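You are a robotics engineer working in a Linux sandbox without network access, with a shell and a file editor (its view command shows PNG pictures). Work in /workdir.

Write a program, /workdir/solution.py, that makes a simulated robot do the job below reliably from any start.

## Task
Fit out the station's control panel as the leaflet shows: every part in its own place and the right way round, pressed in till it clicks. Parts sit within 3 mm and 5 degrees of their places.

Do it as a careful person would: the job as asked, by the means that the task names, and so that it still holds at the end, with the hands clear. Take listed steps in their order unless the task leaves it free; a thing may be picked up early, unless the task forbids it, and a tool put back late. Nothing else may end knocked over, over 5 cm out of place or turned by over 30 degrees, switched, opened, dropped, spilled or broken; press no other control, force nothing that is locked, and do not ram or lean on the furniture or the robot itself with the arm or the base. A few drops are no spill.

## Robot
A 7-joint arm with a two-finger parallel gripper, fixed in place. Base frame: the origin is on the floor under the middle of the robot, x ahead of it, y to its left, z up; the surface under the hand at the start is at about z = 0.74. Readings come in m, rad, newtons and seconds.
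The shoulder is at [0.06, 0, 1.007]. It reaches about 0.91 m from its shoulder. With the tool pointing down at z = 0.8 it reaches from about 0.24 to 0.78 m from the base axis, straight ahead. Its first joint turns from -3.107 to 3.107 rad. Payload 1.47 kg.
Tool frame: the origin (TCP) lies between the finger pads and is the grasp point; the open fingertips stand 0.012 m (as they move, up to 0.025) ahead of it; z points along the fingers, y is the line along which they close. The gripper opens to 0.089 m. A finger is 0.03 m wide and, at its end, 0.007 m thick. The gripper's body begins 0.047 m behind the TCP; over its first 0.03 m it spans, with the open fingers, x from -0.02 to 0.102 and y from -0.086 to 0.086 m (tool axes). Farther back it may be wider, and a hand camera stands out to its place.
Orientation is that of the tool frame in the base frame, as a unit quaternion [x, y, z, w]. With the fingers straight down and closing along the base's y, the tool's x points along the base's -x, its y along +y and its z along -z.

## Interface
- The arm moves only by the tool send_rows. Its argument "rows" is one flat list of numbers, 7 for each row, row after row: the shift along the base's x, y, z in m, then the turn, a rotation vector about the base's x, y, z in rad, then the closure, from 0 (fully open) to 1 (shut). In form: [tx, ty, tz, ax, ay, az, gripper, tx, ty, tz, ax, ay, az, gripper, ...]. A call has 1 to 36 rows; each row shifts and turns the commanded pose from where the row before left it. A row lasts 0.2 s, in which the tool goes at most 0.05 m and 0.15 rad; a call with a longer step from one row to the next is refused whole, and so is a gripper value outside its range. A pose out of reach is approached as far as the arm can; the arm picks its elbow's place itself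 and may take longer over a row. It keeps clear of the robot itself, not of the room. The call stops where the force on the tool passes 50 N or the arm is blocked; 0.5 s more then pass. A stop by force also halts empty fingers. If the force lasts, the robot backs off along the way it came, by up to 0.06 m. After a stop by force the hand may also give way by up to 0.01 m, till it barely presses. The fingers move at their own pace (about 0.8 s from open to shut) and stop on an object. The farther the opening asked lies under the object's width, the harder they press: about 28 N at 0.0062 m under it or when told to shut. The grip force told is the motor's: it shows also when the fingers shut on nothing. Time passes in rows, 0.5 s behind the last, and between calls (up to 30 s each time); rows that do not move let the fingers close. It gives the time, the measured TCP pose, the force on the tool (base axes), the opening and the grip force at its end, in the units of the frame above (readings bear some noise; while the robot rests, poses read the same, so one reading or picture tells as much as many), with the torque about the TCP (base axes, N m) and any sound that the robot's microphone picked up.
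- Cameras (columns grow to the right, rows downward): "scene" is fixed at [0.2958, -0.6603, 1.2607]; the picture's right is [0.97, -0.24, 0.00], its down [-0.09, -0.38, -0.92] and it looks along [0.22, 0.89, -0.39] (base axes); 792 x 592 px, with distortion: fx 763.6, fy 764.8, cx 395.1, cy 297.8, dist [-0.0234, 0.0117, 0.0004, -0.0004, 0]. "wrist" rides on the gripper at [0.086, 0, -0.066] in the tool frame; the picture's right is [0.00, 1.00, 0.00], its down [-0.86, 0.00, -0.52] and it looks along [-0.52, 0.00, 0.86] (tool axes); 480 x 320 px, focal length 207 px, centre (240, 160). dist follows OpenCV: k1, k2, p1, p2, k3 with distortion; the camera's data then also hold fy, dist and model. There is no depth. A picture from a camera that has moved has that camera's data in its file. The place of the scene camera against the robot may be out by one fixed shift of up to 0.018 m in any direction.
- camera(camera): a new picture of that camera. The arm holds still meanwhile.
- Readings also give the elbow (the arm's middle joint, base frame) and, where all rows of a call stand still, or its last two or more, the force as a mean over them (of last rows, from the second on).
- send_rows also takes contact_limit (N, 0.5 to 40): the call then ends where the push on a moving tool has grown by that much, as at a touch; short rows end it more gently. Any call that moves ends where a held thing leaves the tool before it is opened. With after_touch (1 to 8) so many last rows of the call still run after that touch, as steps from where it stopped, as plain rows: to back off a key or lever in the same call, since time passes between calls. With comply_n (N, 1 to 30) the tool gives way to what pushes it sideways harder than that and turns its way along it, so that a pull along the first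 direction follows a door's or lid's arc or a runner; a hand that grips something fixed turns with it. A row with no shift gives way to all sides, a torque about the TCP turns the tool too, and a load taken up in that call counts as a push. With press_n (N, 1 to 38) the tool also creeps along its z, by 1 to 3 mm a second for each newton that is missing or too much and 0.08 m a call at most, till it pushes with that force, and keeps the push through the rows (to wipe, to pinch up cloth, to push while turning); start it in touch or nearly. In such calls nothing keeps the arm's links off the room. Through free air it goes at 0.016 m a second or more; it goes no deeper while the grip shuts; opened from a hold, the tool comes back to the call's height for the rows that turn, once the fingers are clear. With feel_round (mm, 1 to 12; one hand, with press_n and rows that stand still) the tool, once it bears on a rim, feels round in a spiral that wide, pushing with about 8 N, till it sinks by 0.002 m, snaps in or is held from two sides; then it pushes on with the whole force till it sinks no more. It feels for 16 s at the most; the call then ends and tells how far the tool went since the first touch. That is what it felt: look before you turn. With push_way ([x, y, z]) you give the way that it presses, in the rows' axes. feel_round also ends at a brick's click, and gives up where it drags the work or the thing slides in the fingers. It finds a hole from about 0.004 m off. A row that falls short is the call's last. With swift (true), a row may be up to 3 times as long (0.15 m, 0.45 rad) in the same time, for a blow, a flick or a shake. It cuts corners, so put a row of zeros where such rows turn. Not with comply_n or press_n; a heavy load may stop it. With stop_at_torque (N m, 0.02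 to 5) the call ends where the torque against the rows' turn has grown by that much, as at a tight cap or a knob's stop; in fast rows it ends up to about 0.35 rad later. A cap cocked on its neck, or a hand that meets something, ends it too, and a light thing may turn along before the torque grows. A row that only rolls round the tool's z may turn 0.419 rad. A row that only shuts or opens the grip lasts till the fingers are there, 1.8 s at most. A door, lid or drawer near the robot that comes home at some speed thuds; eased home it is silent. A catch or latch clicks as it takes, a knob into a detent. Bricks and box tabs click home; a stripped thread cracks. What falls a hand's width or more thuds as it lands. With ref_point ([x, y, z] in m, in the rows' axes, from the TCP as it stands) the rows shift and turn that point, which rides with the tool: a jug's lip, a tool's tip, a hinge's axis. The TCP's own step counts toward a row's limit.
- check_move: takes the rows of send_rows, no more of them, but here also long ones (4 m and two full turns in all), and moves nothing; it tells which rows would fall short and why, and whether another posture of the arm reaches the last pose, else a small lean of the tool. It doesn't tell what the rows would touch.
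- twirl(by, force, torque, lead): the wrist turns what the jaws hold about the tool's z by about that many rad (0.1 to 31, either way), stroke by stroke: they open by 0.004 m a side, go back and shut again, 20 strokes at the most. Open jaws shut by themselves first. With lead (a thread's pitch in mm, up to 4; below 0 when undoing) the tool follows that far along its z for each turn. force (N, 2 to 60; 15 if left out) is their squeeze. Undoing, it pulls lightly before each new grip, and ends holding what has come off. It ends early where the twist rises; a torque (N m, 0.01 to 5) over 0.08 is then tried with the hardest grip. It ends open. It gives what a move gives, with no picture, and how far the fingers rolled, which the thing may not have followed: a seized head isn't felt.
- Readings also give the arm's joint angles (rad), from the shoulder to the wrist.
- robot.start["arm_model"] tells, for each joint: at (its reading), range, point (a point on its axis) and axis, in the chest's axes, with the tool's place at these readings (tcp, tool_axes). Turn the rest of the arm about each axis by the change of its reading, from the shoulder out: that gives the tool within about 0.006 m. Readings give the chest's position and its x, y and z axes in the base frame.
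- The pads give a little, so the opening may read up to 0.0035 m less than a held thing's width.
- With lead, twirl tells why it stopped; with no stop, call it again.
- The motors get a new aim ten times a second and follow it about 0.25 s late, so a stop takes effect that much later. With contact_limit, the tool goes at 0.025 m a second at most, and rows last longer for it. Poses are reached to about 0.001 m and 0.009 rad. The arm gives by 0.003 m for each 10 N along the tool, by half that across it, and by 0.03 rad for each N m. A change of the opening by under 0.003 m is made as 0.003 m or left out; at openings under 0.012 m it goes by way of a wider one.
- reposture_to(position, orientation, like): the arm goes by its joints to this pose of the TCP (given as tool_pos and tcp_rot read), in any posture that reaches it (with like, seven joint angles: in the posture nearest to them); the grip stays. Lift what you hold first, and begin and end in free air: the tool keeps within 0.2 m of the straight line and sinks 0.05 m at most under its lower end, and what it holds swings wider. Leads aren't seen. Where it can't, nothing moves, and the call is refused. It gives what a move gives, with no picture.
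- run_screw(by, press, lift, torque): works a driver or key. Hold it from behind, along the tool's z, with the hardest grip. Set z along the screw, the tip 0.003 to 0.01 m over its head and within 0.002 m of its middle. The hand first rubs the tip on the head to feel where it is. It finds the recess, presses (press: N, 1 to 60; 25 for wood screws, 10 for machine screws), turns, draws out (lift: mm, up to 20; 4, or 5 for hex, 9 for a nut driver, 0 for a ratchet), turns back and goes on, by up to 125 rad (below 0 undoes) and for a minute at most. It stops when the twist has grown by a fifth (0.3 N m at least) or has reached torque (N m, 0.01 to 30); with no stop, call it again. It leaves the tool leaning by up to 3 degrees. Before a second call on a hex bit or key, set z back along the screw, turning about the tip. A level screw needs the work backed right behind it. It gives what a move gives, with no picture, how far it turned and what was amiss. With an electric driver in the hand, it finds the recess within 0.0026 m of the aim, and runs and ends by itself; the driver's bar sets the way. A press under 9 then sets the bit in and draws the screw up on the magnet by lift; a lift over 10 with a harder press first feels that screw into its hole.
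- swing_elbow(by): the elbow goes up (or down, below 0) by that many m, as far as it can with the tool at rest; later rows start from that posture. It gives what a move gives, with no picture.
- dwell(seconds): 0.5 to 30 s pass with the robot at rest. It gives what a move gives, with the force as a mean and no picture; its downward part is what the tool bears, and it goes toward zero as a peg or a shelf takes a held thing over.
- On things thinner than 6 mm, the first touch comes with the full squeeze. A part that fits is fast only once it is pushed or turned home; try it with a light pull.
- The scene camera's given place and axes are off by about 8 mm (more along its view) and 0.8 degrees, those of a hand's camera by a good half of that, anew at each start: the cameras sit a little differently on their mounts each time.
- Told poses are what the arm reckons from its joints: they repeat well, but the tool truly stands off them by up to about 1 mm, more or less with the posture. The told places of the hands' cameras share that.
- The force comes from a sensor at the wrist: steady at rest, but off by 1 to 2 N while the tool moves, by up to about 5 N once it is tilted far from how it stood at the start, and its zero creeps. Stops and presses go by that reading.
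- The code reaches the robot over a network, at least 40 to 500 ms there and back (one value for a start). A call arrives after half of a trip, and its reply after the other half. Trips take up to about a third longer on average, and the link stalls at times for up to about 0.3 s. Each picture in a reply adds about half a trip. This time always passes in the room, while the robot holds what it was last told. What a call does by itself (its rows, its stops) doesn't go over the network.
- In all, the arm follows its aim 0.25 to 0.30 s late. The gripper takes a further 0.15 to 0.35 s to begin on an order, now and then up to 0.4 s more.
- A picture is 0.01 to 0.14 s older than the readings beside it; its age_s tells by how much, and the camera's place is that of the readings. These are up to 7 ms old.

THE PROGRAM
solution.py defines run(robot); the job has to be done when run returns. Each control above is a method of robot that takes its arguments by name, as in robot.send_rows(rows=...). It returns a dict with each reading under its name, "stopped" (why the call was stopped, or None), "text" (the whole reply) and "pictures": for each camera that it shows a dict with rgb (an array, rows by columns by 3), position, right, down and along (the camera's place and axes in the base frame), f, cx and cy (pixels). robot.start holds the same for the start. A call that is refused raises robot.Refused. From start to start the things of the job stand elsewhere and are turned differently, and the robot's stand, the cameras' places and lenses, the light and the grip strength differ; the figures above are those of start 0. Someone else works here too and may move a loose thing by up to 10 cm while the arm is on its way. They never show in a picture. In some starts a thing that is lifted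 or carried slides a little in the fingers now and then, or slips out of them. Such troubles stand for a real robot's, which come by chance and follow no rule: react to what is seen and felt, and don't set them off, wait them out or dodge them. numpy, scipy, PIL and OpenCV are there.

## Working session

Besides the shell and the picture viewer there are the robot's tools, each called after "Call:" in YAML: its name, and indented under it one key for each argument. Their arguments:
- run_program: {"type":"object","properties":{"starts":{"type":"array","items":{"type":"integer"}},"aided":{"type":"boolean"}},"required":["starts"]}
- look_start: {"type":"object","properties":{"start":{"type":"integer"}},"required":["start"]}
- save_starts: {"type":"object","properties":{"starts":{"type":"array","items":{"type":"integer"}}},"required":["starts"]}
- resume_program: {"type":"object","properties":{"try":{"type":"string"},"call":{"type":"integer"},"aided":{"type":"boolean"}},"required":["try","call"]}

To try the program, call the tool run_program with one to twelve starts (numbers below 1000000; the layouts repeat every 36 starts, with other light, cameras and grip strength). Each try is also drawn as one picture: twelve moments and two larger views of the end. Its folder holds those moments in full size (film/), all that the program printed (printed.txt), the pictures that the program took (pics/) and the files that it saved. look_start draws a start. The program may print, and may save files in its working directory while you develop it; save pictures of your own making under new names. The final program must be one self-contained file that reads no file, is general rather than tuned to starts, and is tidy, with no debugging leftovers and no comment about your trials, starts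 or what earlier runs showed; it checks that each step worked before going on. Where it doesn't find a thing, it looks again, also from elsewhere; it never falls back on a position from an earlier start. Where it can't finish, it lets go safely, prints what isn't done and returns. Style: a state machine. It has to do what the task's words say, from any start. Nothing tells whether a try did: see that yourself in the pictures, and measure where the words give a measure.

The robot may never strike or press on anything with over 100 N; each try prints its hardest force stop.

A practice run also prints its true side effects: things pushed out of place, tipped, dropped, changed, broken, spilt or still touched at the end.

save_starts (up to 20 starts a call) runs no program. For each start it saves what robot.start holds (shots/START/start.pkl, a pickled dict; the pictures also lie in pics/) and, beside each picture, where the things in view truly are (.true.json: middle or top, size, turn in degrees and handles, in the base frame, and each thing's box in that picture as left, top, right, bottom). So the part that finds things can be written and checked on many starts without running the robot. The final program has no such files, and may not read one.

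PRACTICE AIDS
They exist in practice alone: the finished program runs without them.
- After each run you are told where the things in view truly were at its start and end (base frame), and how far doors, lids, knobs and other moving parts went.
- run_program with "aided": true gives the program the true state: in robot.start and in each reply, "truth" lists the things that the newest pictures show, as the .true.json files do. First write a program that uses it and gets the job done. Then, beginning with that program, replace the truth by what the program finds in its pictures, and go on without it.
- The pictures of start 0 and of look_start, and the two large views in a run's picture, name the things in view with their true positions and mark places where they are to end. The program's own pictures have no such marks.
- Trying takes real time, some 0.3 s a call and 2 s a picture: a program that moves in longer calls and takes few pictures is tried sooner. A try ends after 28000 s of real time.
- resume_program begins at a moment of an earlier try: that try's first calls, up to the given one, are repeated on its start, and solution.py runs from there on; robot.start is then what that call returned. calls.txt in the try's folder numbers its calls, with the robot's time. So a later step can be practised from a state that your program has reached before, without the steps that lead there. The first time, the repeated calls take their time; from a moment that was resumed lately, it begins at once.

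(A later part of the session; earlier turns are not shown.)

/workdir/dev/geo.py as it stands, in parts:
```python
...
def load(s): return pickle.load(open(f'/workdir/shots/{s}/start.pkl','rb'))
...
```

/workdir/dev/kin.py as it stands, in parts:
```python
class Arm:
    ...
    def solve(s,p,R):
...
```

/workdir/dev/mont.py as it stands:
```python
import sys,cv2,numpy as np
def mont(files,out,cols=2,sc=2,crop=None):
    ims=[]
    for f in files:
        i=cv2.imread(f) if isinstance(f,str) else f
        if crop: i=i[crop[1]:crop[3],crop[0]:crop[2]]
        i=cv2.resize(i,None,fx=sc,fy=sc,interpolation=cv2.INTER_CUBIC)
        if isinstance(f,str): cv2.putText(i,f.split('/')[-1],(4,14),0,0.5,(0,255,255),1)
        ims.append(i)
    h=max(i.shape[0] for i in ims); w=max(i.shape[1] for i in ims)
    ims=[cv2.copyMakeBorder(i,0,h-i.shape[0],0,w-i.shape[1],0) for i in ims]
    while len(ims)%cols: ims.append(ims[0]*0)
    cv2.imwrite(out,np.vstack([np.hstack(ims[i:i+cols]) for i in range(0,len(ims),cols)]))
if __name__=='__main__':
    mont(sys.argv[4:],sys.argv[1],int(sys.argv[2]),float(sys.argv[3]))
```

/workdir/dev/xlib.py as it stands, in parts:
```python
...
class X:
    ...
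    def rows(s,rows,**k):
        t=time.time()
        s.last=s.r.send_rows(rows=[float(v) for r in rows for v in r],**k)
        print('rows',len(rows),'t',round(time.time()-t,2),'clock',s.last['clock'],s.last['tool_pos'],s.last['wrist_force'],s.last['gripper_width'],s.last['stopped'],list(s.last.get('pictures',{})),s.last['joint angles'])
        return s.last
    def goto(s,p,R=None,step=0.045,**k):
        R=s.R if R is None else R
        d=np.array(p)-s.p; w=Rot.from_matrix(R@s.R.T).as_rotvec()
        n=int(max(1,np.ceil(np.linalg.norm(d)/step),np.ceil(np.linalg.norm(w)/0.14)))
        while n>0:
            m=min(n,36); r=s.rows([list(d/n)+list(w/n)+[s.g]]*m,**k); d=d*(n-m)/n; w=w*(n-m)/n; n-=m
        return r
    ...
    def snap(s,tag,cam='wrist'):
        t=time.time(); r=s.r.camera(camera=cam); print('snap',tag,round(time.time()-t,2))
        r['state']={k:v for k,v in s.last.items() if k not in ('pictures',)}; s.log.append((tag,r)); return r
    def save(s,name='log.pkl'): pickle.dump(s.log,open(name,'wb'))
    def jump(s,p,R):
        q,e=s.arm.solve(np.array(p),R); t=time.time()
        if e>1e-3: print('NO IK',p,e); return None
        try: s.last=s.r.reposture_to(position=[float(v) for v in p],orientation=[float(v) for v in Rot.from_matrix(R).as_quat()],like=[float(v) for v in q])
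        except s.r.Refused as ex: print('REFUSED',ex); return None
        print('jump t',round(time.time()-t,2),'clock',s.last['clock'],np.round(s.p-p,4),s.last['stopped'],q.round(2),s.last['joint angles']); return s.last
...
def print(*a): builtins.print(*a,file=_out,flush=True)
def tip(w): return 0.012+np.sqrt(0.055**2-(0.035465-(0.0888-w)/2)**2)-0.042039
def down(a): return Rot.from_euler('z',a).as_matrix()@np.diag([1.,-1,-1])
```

View /workdir/v/a.png

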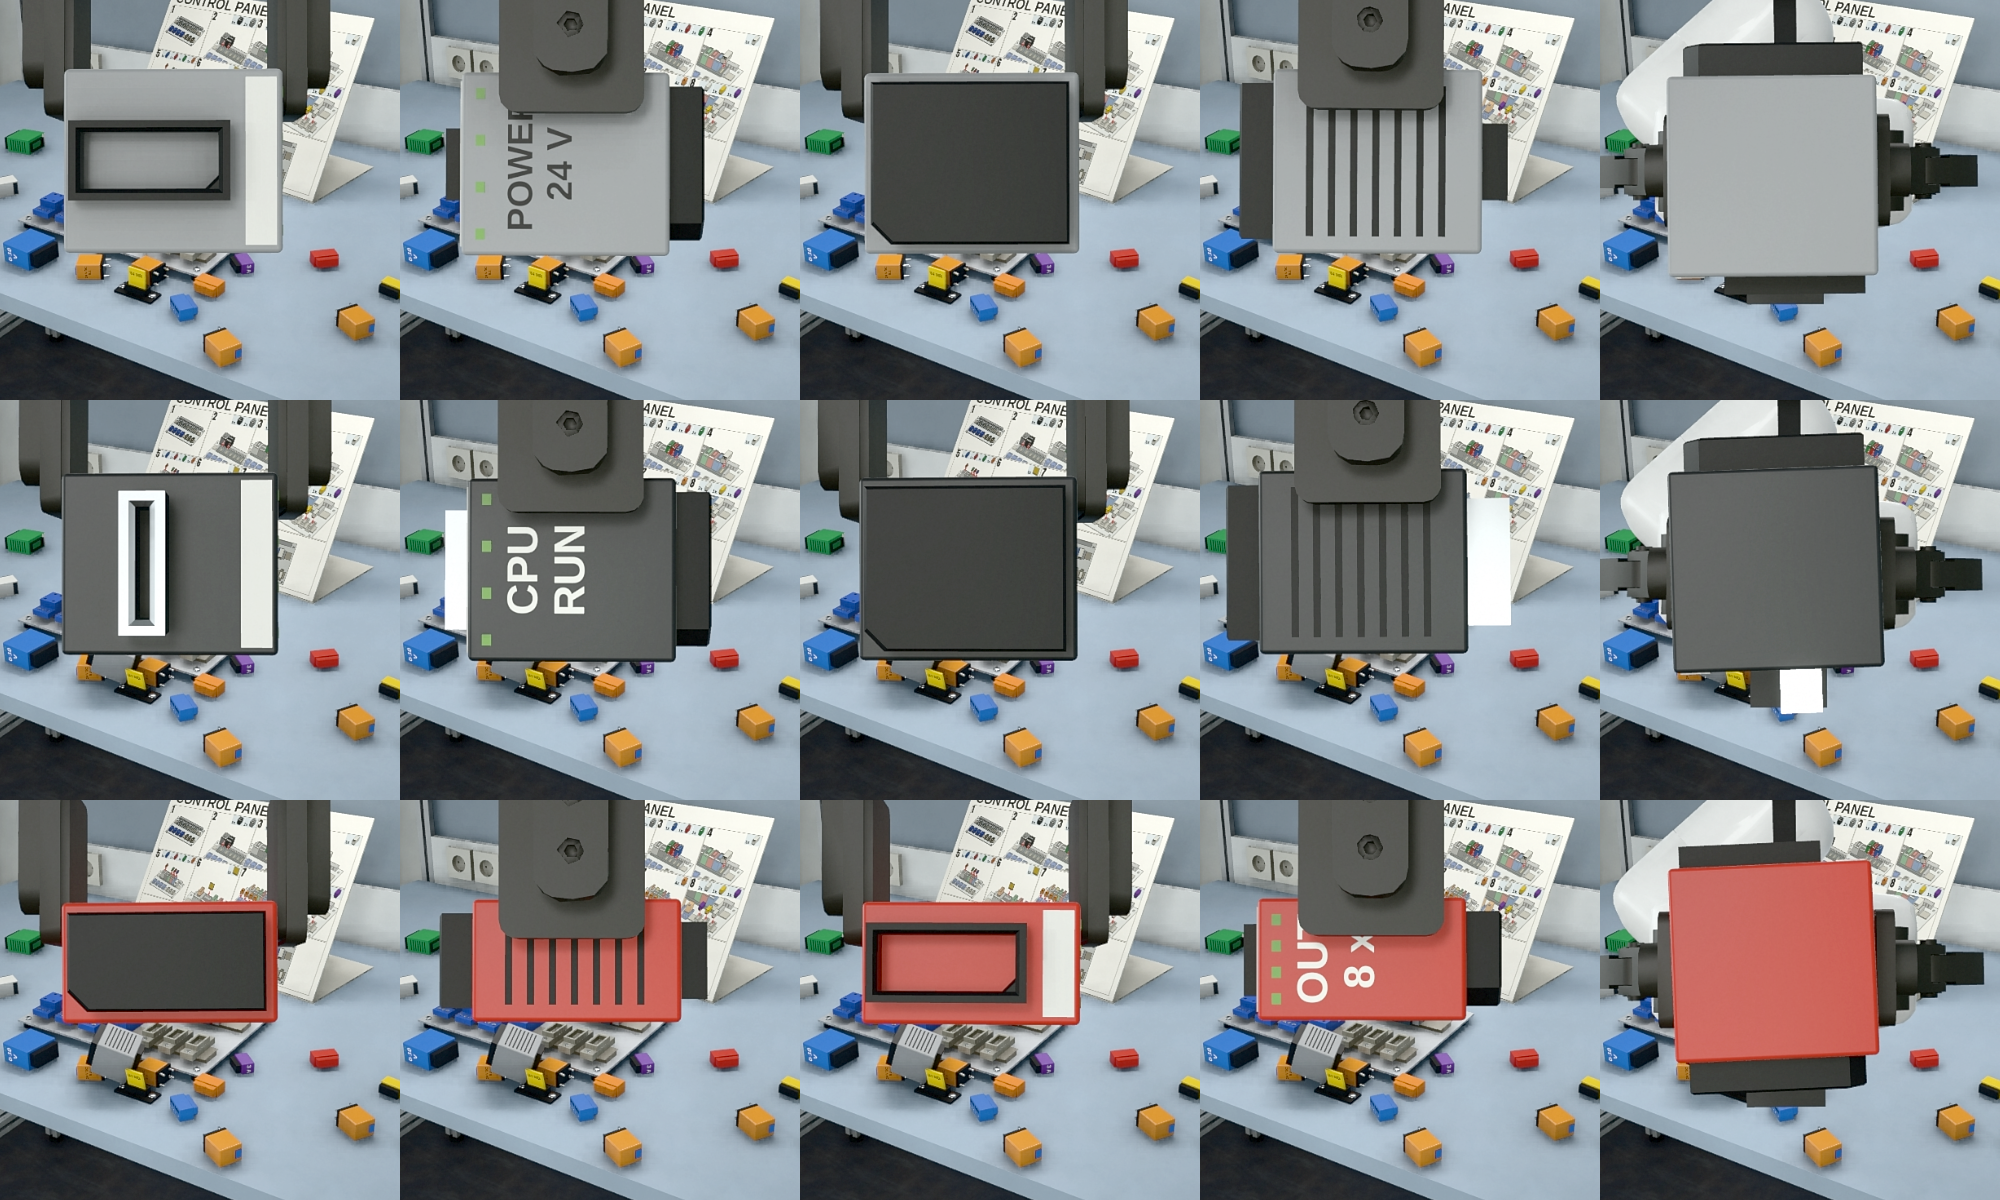

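View /workdir/v/b.png

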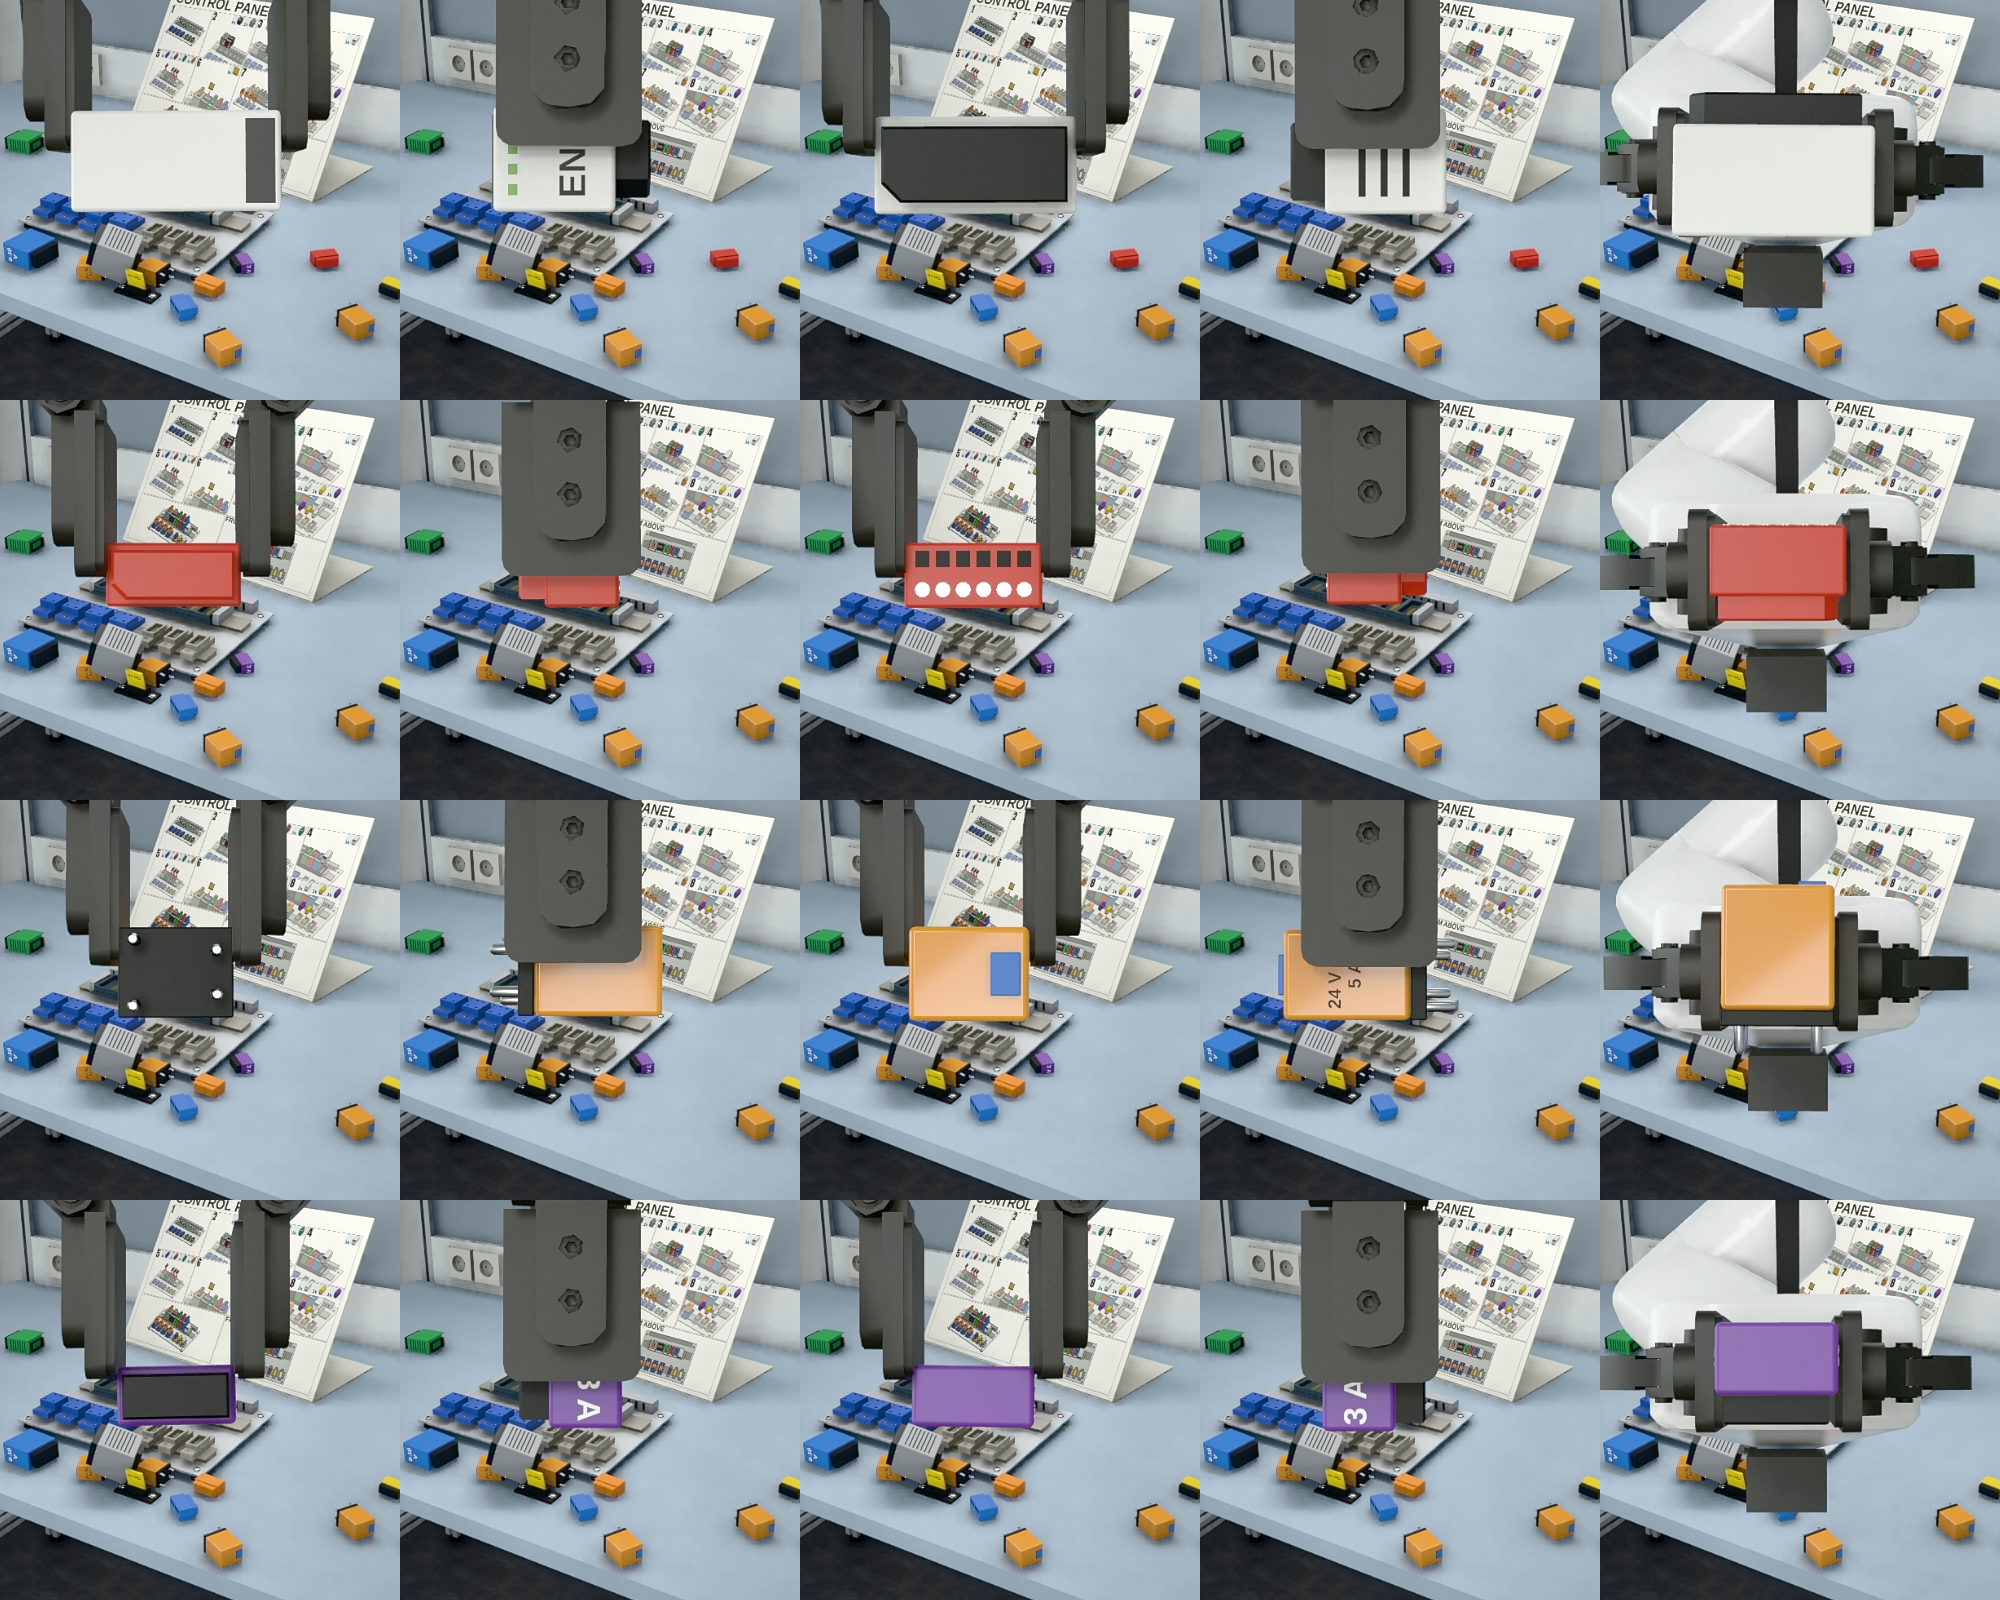

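```bash
cd /workdir; grep -n -E 'REFUSED|NO IK|out of reach|grasp_force|gripper_width|hand' runs/007_start0/out.txt | cut -c1-200 | tr '\n' ';'; grep -n -A12 'REFUSED' runs/007_start0/out.txt | cut -c1-170 | sed -n '30,70p'
```

```text
13:gripper_width: 0.05;14:grasp_force: 28.0;21:snap ('power module', 'hand') 0.38;39:REFUSED it found no way there; nothing moved;43:REFUSED it found no way there; nothing moved;51:gripper_width: 0.05;52:grasp_force: 27.5;55:out of reach, approached as far as the arm can: row 1 (row 1: the arm would meet the robot's body; short by 0.042 m and 0.122 rad);73:gripper_width: 0.0512;74:grasp_force: 28.0;81:snap ('processor module', 'hand') 0.35;99:REFUSED it found no way there; nothing moved;111:gripper_width: 0.0508;112:grasp_force: 26.5;133:gripper_width: 0.0512;134:grasp_force: 27.7;141:snap ('output module', 'hand') 0.41;159:REFUSED it found no way there; nothing moved;171:gripper_width: 0.0504;172:grasp_force: 26.2;193:gripper_width: 0.05;194:grasp_force: 28.0;201:snap ('end module', 'hand') 0.35;219:REFUSED it found no way there; nothing moved;223:REFUSED it found no way there; nothing moved;231:gripper_width: 0.05;232:grasp_force: 27.8;235:out of reach, approached as far as the arm can: row 1 (row 1: the arm would meet the robot's body; short by 0.04 m and 0.122 rad);253:gripper_width: 0.034;254:grasp_force: 27.9;261:snap ('red terminal block', 'hand') 0.45;279:REFUSED it found no way there; nothing moved;283:REFUSED it found no way there; nothing moved;291:gripper_width: 0.034;292:grasp_force: 28.0;295:out of reach, approached as far as the arm can: row 1 (row 1: joint 7 at its end (1 is at the shoulder); short by 0.03 m and 0.122 rad);313:gripper_width: 0.028;314:grasp_force: 27.8;321:snap ('plug-in relay', 'hand') 0.38;339:REFUSED it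 found no way there; nothing moved;351:gripper_width: 0.028;352:grasp_force: 27.8;373:gripper_width: 0.03;374:grasp_force: 28.2;381:snap ('purple fuse carrier', 'hand') 0.38;399:REFUSED it found no way there; nothing moved;411:gripper_width: 0.03;412:grasp_force: 27.7;110-wrist_torque: [0.01, -0.01, 0.01]
111-gripper_width: 0.0508
--
159:REFUSED it found no way there; nothing moved
160-rows 15 t 2.01 clock 131.6 [0.3452, -0.4614, 1.1573] [-0.2, -0.1, -0.2] 0.0508 None [] [-0.548, 0.038, -0.063, 2.311, -2.107, 1.611, 2.423]
161-snap ('output module', 4) 0.83
162-rows 2 t 0.7 clock 133.0 [0.3637, -0.3905, 1.1251] [-0.2, 0.2, -0.8] 0.0508 None [] [-0.438, 0.054, 0.031, 2.4, -1.951, 1.787, 2.442]
163-jump t 3.75 clock 138.2 [-0.0001  0.0003 -0.0004] None [ 1.23 -0.16 -0.    2.36 -0.    0.94 -0.08] [1.196, -0.157, 0.035, 2.353, 0.005, 0.948, -0.084]
164-rows 3 t 1.0 clock 139.5 [0.1948, 0.38, 0.7971] [-0.1, -0.4, -0.4] 0.0508 None [] [1.173, 0.094, 0.056, 2.492, -0.012, 0.552, -0.072]
165-rows 1 t 1.54 clock 141.1 [0.1951, 0.3811, 0.7819] [-0.3, 0.1, 0.3] 0.0504 stopped in row 1: the force on the tool changed by as much as was asked; the commanded pose
166-clock: 141.1
167-tool_pos: [0.1951, 0.3811, 0.7819]
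168-tcp_rot: [0.793, 0.609, 0.001, 0.0]
169-wrist_force: [-0.3, 0.1, 0.3]
170-wrist_torque: [0.01, 0.02, 0.0]
171-gripper_width: 0.0504
--
219:REFUSED it found no way there; nothing moved
220-rows 15 t 2.55 clock 179.3 [0.3447, -0.4626, 1.1582] [-0.3, 0.1, -0.1] 0.05 None [] [-0.538, 0.038, -0.079, 2.311, -2.114, 1.609, 2.409]
221-snap ('end module', 4) 0.82
222-rows 2 t 0.57 clock 180.6 [0.3624, -0.3924, 1.1266] [-0.3, 0.2, 0.0] 0.05 None [] [-0.429, 0.049, 0.017, 2.4, -1.957, 1.78, 2.445]
223:REFUSED it found no way there; nothing moved
224-rows 22 t 2.14 clock 184.9 [0.2932, 0.1958, 0.9032] [-0.3, 0.2, 0.0] 0.05 None [] [1.566, 1.878, -2.037, 1.876, 0.918, 2.693, 3.061]
225-rows 8 t 0.4 clock 185.8 [0.293, 0.1951, 0.903] [-0.3, 0.1, 0.0] 0.05 None [] [1.566, 1.88, -2.037, 1.878, 0.918, 2.693, 3.061]
226-clock: 185.8
227-tool_pos: [0.293, 0.1951, 0.903]
228-tcp_rot: [0.347, 0.855, -0.238, -0.304]
229-wrist_force: [-0.3, 0.1, 0.0]
230-wrist_torque: [-0.02, -0.06, -0.01]
231-gripper_width: 0.05
232-grasp_force: 27.8
233-joint angles: [1.566, 1.88, -2.037, 1.878, 0.918, 2.693, 3.061]
234-elbow: [0.109, 0.2861, 0.941]
235-out of reach, approached as far as the arm can: row 1 (row 1: the arm would meet the robot's body; short by 0.04 m and 0.122 rad)
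--
279:REFUSED it found no way there; nothing moved
280-rows 15 t 2.62 clock 228.6 [0.3445, -0.4672, 1.1596] [-0.7, -0.1, 0.3] 0.034 None [] [-0.487, 0.045, -0.141, 2.3, -2.119, 1.6, 2.421]
281-snap ('red terminal block', 4) 0.89
282-rows 2 t 0.84 clock 229.9 [0.3613, -0.3955, 1.1272] [-0.3, 0.1, 0.2] 0.034 None [] [-0.379, 0.045, -0.044, 2.402, -1.963, 1.766, 2.443]
283:REFUSED it found no way there; nothing moved
284-rows 22 t 2.54 clock 233.4 [0.5212, -0.1136, 0.9508] [-0.2, -0.5, 0.1] 0.034 None [] [0.201, 1.428, -1.367, 0.398, 0.374, 2.548, 3.077]
```

```bash
cd /workdir; cat > dev/e5.py <<'E'
def run(robot):
    x=X(robot); x.arm=Arm(robot.start)
    a0=np.radians(45); n=np.array([np.cos(a0),np.sin(a0),0]); ex=np.array([n[1],-n[0],0]); up=np.array([0,0,1.])
    pc=np.array([0.463,0.339,0.0])
    for yaw in (-2.2,-1.3,0,1.3,2.2):
        for u,v in ((-0.09,-0.045),(0.08,-0.055),(0.07,0.03),(-0.07,0.03)):
            x.jump(pc+ex*u+n*v+up*0.83,down(a0+yaw)); x.snap('panel')
    for yaw in (0,1.5,-1.5):
        for tl in (0.54,-0.35):
            x.jump(pc+up*0.9,down(a0+yaw)@Rot.from_euler('y',tl).as_matrix()); x.snap('panel')
    c=np.array([0.421,0.138,0.81])
    for yaw in (-2.0,-1.0,0,1.0,2.0):
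        x.jump(c,down(a0+yaw)); x.snap('card')
    R=down(a0+np.pi/2); x.jump(c+[0,0,0.05],R); x.g=0.85; x.rows([[0]*6+[x.g]]); x.goto(c,R); x.goto([c[0],c[1],0.776-0.01+tip(0.003)],R,step=0.01); x.g=1; print(x.rows([[0]*6+[1]])['text'])
    for k in range(6): x.rows([[0,0,0.003,0,0,0,1]])
    x.goto(c+[0,0,0.1],R); x.snap('cardhand')
    sc=robot.start['pictures']['scene']
    al,rt,dn=[np.array(sc[k]) for k in ('along','right','down')]
    P=np.array(sc['position'])+al*0.2+dn*0.015; h=0.03
    for k,(zz,xx) in enumerate(((dn,al),(dn,rt),(dn,-al),(dn,-rt))):
        Rr=Rot.from_matrix(np.array([xx,np.cross(zz,xx),zz]).T).as_matrix()
        x.jump(P-zz*h+al*0.08,Rr); x.goto(P-zz*h,Rr); x.snap(('card',k),'scene'); x.goto(P-zz*h+al*0.08,Rr)
    x.jump(c+[0,0,0.1],R); 
    for yaw in (-1.5,0,1.5):
        x.jump(c+[0,0,0.03],down(a0+yaw)); x.snap('holder')
    x.save()
E
cat dev/xlib.py dev/kin.py dev/e5.py > solution.py
```

```text
(no output)
```

Call:
run_program:
  starts: [0]

```text
start 0: the program ran to its end; ended at 126 s after 98 calls; force stops 0; side effects: plc card is still touched; picture: runs/008_start0/film.png
truly, at the start (base frame, m): power module middle [0.377, 0.52, 0.761], turned 92.0 degrees; processor module middle [0.146, 0.579, 0.761], turned 25.0 degrees; input module middle [0.307, 0.68, 0.754], turned 144.0 degrees; output module middle [0.195, 0.381, 0.754], turned -105.0 degrees; analogue module middle [0.297, 0.26, 0.754], turned -47.0 degrees; end module middle [0.259, 0.487, 0.752], turned 105.0 degrees; orange terminal block middle [0.507, 0.122, 0.748], turned -124.0 degrees; green terminal block middle [0.711, -0.037, 0.748], turned 98.0 degrees; red terminal block middle [0.673, 0.151, 0.748], turned -92.0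 degrees; blue terminal block middle [0.468, 0.084, 0.748], turned 8.0 degrees; memory card middle [0.421, 0.138, 0.76], turned -45.0 degrees; plug-in relay middle [0.374, 0.199, 0.751], turned 166.0 degrees; plug-in relay middle [0.488, -0.004, 0.751], turned -73.0 degrees; plug-in relay middle [0.648, 0.004, 0.751], turned -76.0 degrees; plug-in relay middle [0.443, 0.17, 0.751], turned 128.0 degrees; purple fuse carrier middle [0.563, 0.166, 0.747], turned -177.0 degrees
truly, at the end (base frame, m): power module middle [0.377, 0.52, 0.761], turned 92.0 degrees; processor module middle [0.146, 0.579, 0.761], turned 25.0 degrees; input module middle [0.307, 0.68, 0.754], turned 144.0 degrees; output module middle [0.195, 0.381, 0.754], turned -105.0 degrees; analogue module middle [0.297, 0.26, 0.754], turned -47.0 degrees; end module middle [0.259, 0.487, 0.752], turned 105.0 degrees; orange terminal block middle [0.507, 0.122, 0.748], turned -124.0 degrees; green terminal block middle [0.711, -0.037, 0.748], turned 98.0 degrees; red terminal block middle [0.673, 0.151, 0.748], turned -92.0 degrees; blue terminal block middle [0.468, 0.084, 0.748], turned 8.0 degrees; memory card middle [0.421, 0.138, 0.81], turned -49.0 degrees; plug-in relay middle [0.374, 0.199, 0.751], turned 166.0 degrees; plug-in relay middle [0.488, -0.004, 0.751], turned -73.0 degrees; plug-in relay middle [0.648, 0.004, 0.751], turned -76.0 degrees; plug-in relay middle [0.443, 0.17, 0.751], turned 128.0 degrees; purple fuse carrier middle [0.563, 0.166, 0.747], turned -177.0 degrees
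```

```bash
cd /workdir; grep -E 'REFUSED|NO IK|width|grasp_f' runs/008_start0/out.txt; rm v/a.png; python3 - <<'E'
import pickle,cv2,numpy as np,sys
sys.path.insert(0,'dev')
from mont import mont
L=pickle.load(open('runs/008_start0/log.pkl','rb'))
g=lambda a:(255*(a[...,::-1]/255.)**0.7).astype(np.uint8)
W=[g(r['pictures']['wrist']['rgb']) for t,r in L if 'wrist' in r['pictures']]
S=[cv2.resize(g(r['pictures']['scene']['rgb'][220:420,260:560]),(480,320)) for t,r in L if 'scene' in r['pictures']]
print(len(W))
mont([W[i] for i in (0,5,13,18,28,31)]+S[:2]+[W[-2]],'v/a.png',3,1.35)
E
```

```text
gripper_width: 0.0028
grasp_force: 24.6
35
```

View /workdir/v/a.png

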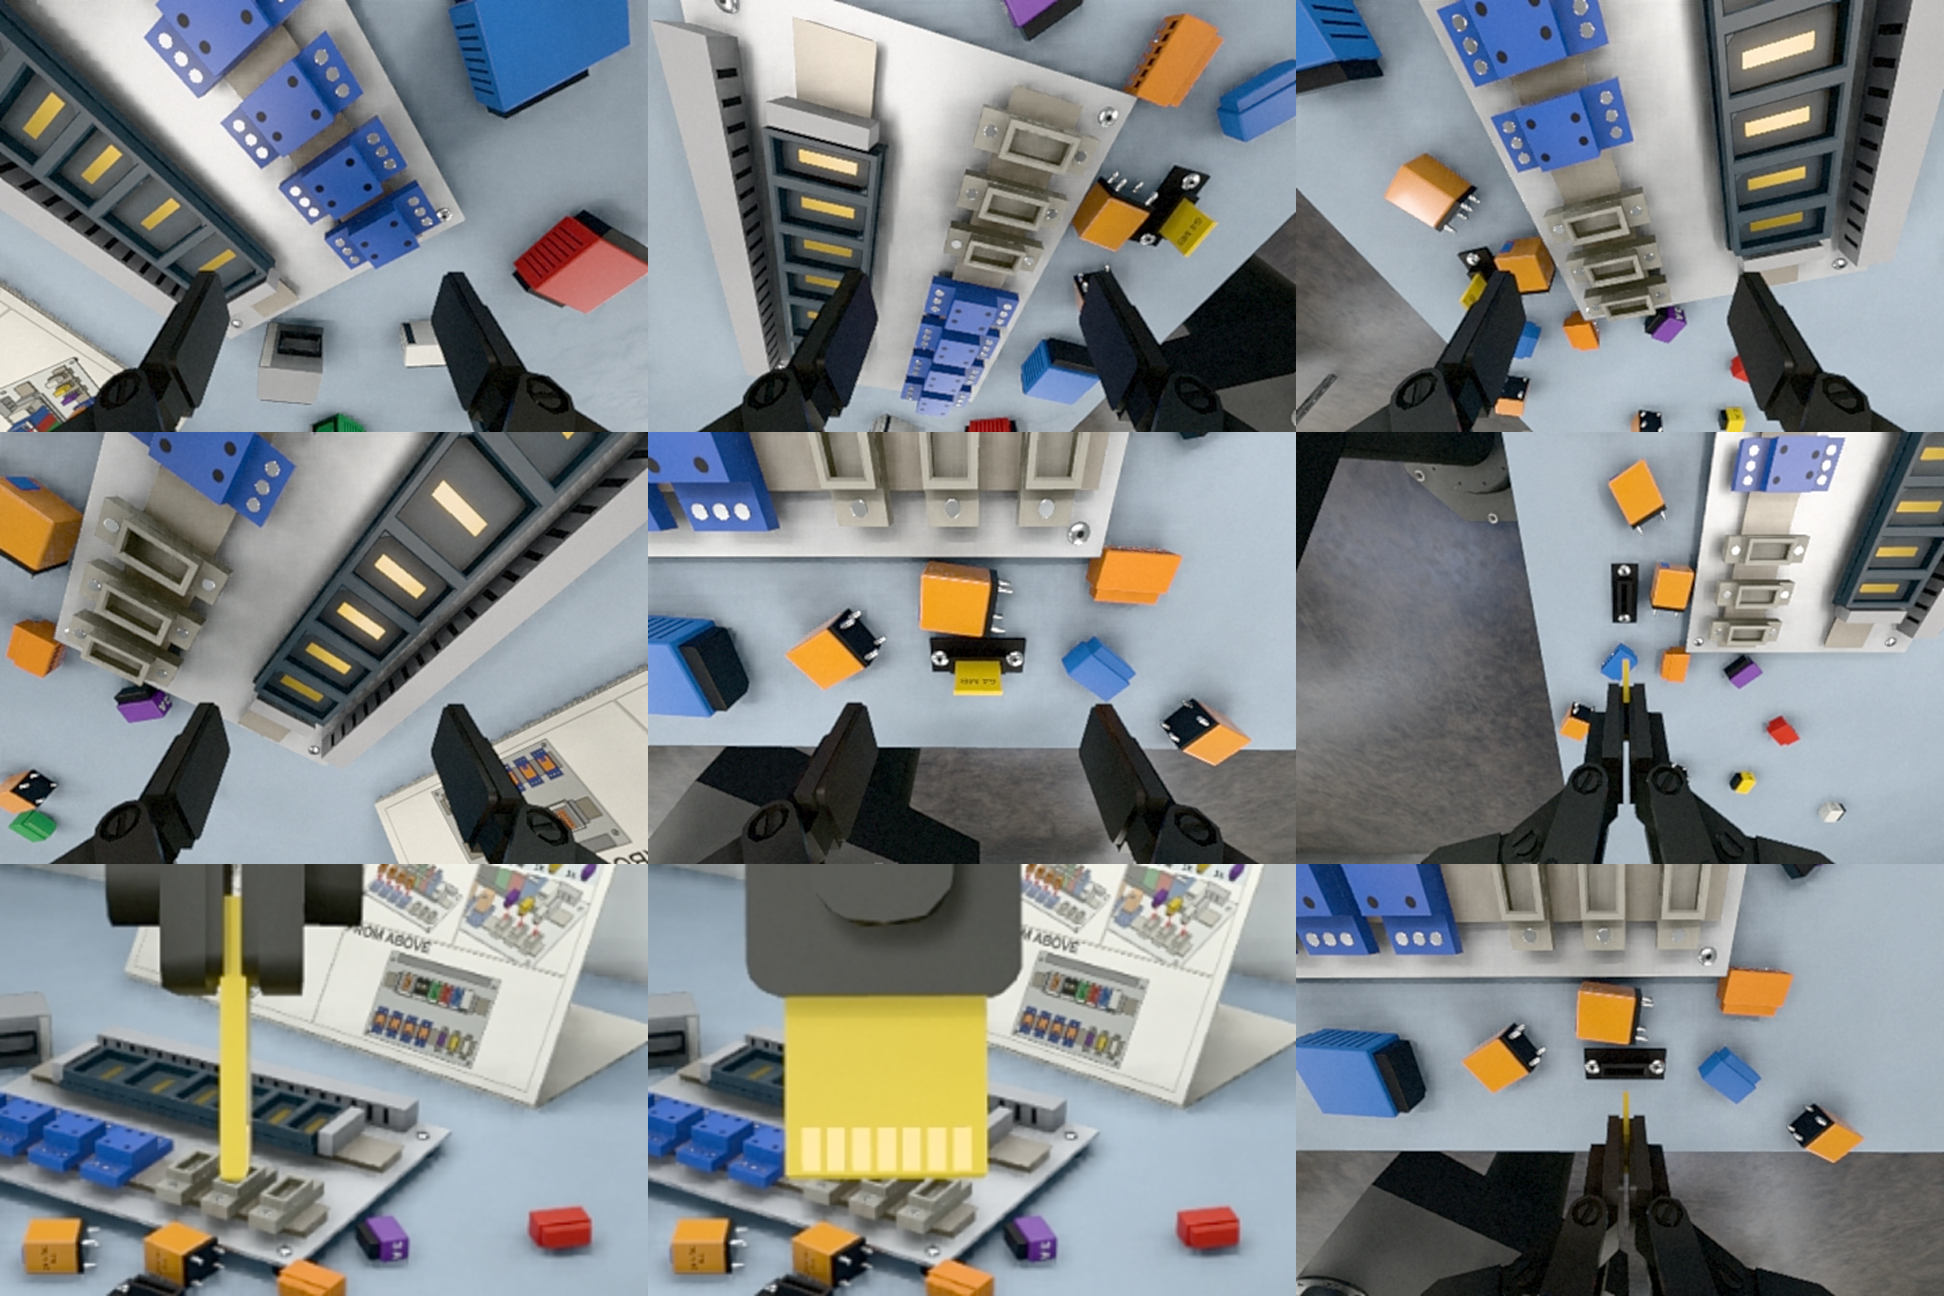

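```bash
cd /workdir; python3 - <<'E'
import json,numpy as np
from scipy.optimize import least_squares
from scipy.spatial.transform import Rotation as Rot
V={k:json.load(open(f'runs/005_start0/pics/{n}_wrist.json')) for k,n in zip('abcd',('005','007','011','016'))}
off=dict(a=(0,0),b=(960,0),c=(0,640),d=(960,640))
F=dict(pBL=dict(a=(242,195),b=(1309,53),d=(1122,881)),pBR=dict(a=(737,127),d=(1767,795)),pFR=dict(a=(782,464),c=(680,1043),d=(1824,1230)),pFL=dict(b=(1367,490),c=(34,1128)),
dBL=dict(a=(266,183),b=(1354,23),d=(1147,871)),dFL=dict(a=(269,211),b=(1360,62),d=(1150,906)),dBR=dict(a=(714,123),d=(1742,790)),
rBL=dict(a=(315,245),b=(1422,103),d=(1214,951),c=(39,741)),rBR=dict(a=(670,199),b=(1907,36),c=(517,675),d=(1688,890)),rFR=dict(a=(682,283),c=(533,795),d=(1703,1003)),
s4hBL=dict(a=(523,422),b=(1711,338),c=(316,979),d=(1491,1194)),s4hBR=dict(a=(542,420),b=(1738,335),c=(341,975),d=(1517,1190)),s4hFL=dict(a=(523,450),b=(1712,380),c=(314,1021),d=(1489,1237)),s4hFR=dict(a=(549,447),b=(1748,375),c=(352,1016),d=(1526,1232)),
s2hBL=dict(a=(377,443),b=(1507,367),c=(114,1008)),s1hBL=dict(b=(1405,380),c=(12,1021)),s4lBL=dict(a=(502,382),b=(1660,294),c=(297,929),d=(1460,1130)),s4uBL=dict(b=(1683,329),c=(292,966)),s4uFR=dict(b=(1765,387),c=(371,1030)),
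f1sB=dict(a=(617,382),b=(1827,289),c=(449,924)),f1sF=dict(a=(628,462),b=(1841,395),c=(464,1030),d=(1628,1240)),f1BL=dict(b=(1822,305),c=(435,944)),f1FR=dict(b=(1877,381),c=(485,1015)),f3sB=dict(a=(730,368),c=(608,902),d=(1770,1112)),
cBL=dict(a=(293,255),b=(1394,115),d=(1180,967)),cBR=dict(a=(699,201),c=(551,673),d=(1722,895)),railLB=dict(a=(262,272),b=(1341,149),d=(1147,983)),railLF=dict(a=(270,331),b=(1351,226),d=(1156,1058)))
G=[[(363,286),(1481,163),(115,801),(1278,1005)],[(436,276),(1580,149),(213,787),(1377,992)],[(500,268),(1663,137),(296,775),(1459,981)],[(550,260),(1733,128),(364,765),(1526,972)],[(602,253),(1802,118),(431,755),(1593,963)],[(649,247),(1868,109),(496,746),(1657,954)]]
for i,g in enumerate(G): F[f'g{i}']=dict(zip('abcd',g))
P={}
for n,o in F.items():
    A=np.zeros((3,3));b=np.zeros(3)
    for k,uv in o.items():
        v=V[k]; u=(np.array(uv)-off[k]+.5)/2
        d=(u[0]-240)/v['f']*np.array(v['right'])+(u[1]-160)/v['f']*np.array(v['down'])+v['along']; d/=np.linalg.norm(d)
        M=np.eye(3)-np.outer(d,d); A+=M; b+=M@v['position']
    P[n]=np.linalg.solve(A,b)
c=(P['pBL']+P['pFR']+P['pBR']+P['pFL'])/4; c[2]=0.74; print(c); d=P['g5']-P['g0']; a=np.arctan2(d[1],d[0]); print(np.degrees(a))
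R=Rot.from_euler('z',a).as_matrix()
for n in P: print(n,(R.T@(P[n]-c)*1000).round(1))
E
```

```text
[0.47115053 0.32173076 0.74      ]
-45.09782266874557
pBL [-155.6  104.6    3.7]
pBR [158.8 106.1   0.7]
pFR [ 154.  -105.4    5.5]
pFL [-157.2 -105.3    1.7]
dBL [-130.6  102.1   22.7]
dFL [-130.9   86.2   22.4]
dBR [138.5 106.6  11.1]
rBL [-106.4   63.    24.3]
rBR [97.2 61.6 27.6]
rFR [98.5 12.8 24.4]
s4hBL [ -2.1 -52.2  30.4]
s4hBR [  8.5 -52.1  30.9]
s4hFL [ -4.8 -68.6  31.4]
s4hFR [ 10.4 -68.8  30.9]
s2hBL [-85.6 -53.   28.9]
s1hBL [-129.5  -52.6   28.9]
s4lBL [-11.8 -30.3  16.4]
s4uBL [-12.2 -46.5  28.7]
s4uFR [ 17.1 -75.7  30.3]
f1sB [ 54.8 -37.9  23.7]
f1sF [ 54.5 -83.8  23.6]
f1BL [ 47.5 -44.9  27.3]
f1FR [ 63.9 -77.8  29.4]
f3sB [122.4 -38.1  22.7]
cBL [-118.8   58.3   27.3]
cBR [110.5  57.6  30.4]
railLB [-145.6   54.3   10.5]
railLF [-146.    18.8    9.8]
g0 [-84.1  36.6  17.9]
g1 [-40.2  36.6  18.4]
g2 [-3.2 36.6 18.8]
g3 [26.8 36.7 19.4]
g4 [56.6 36.7 20.3]
g5 [84.9 36.6 20.5]
```

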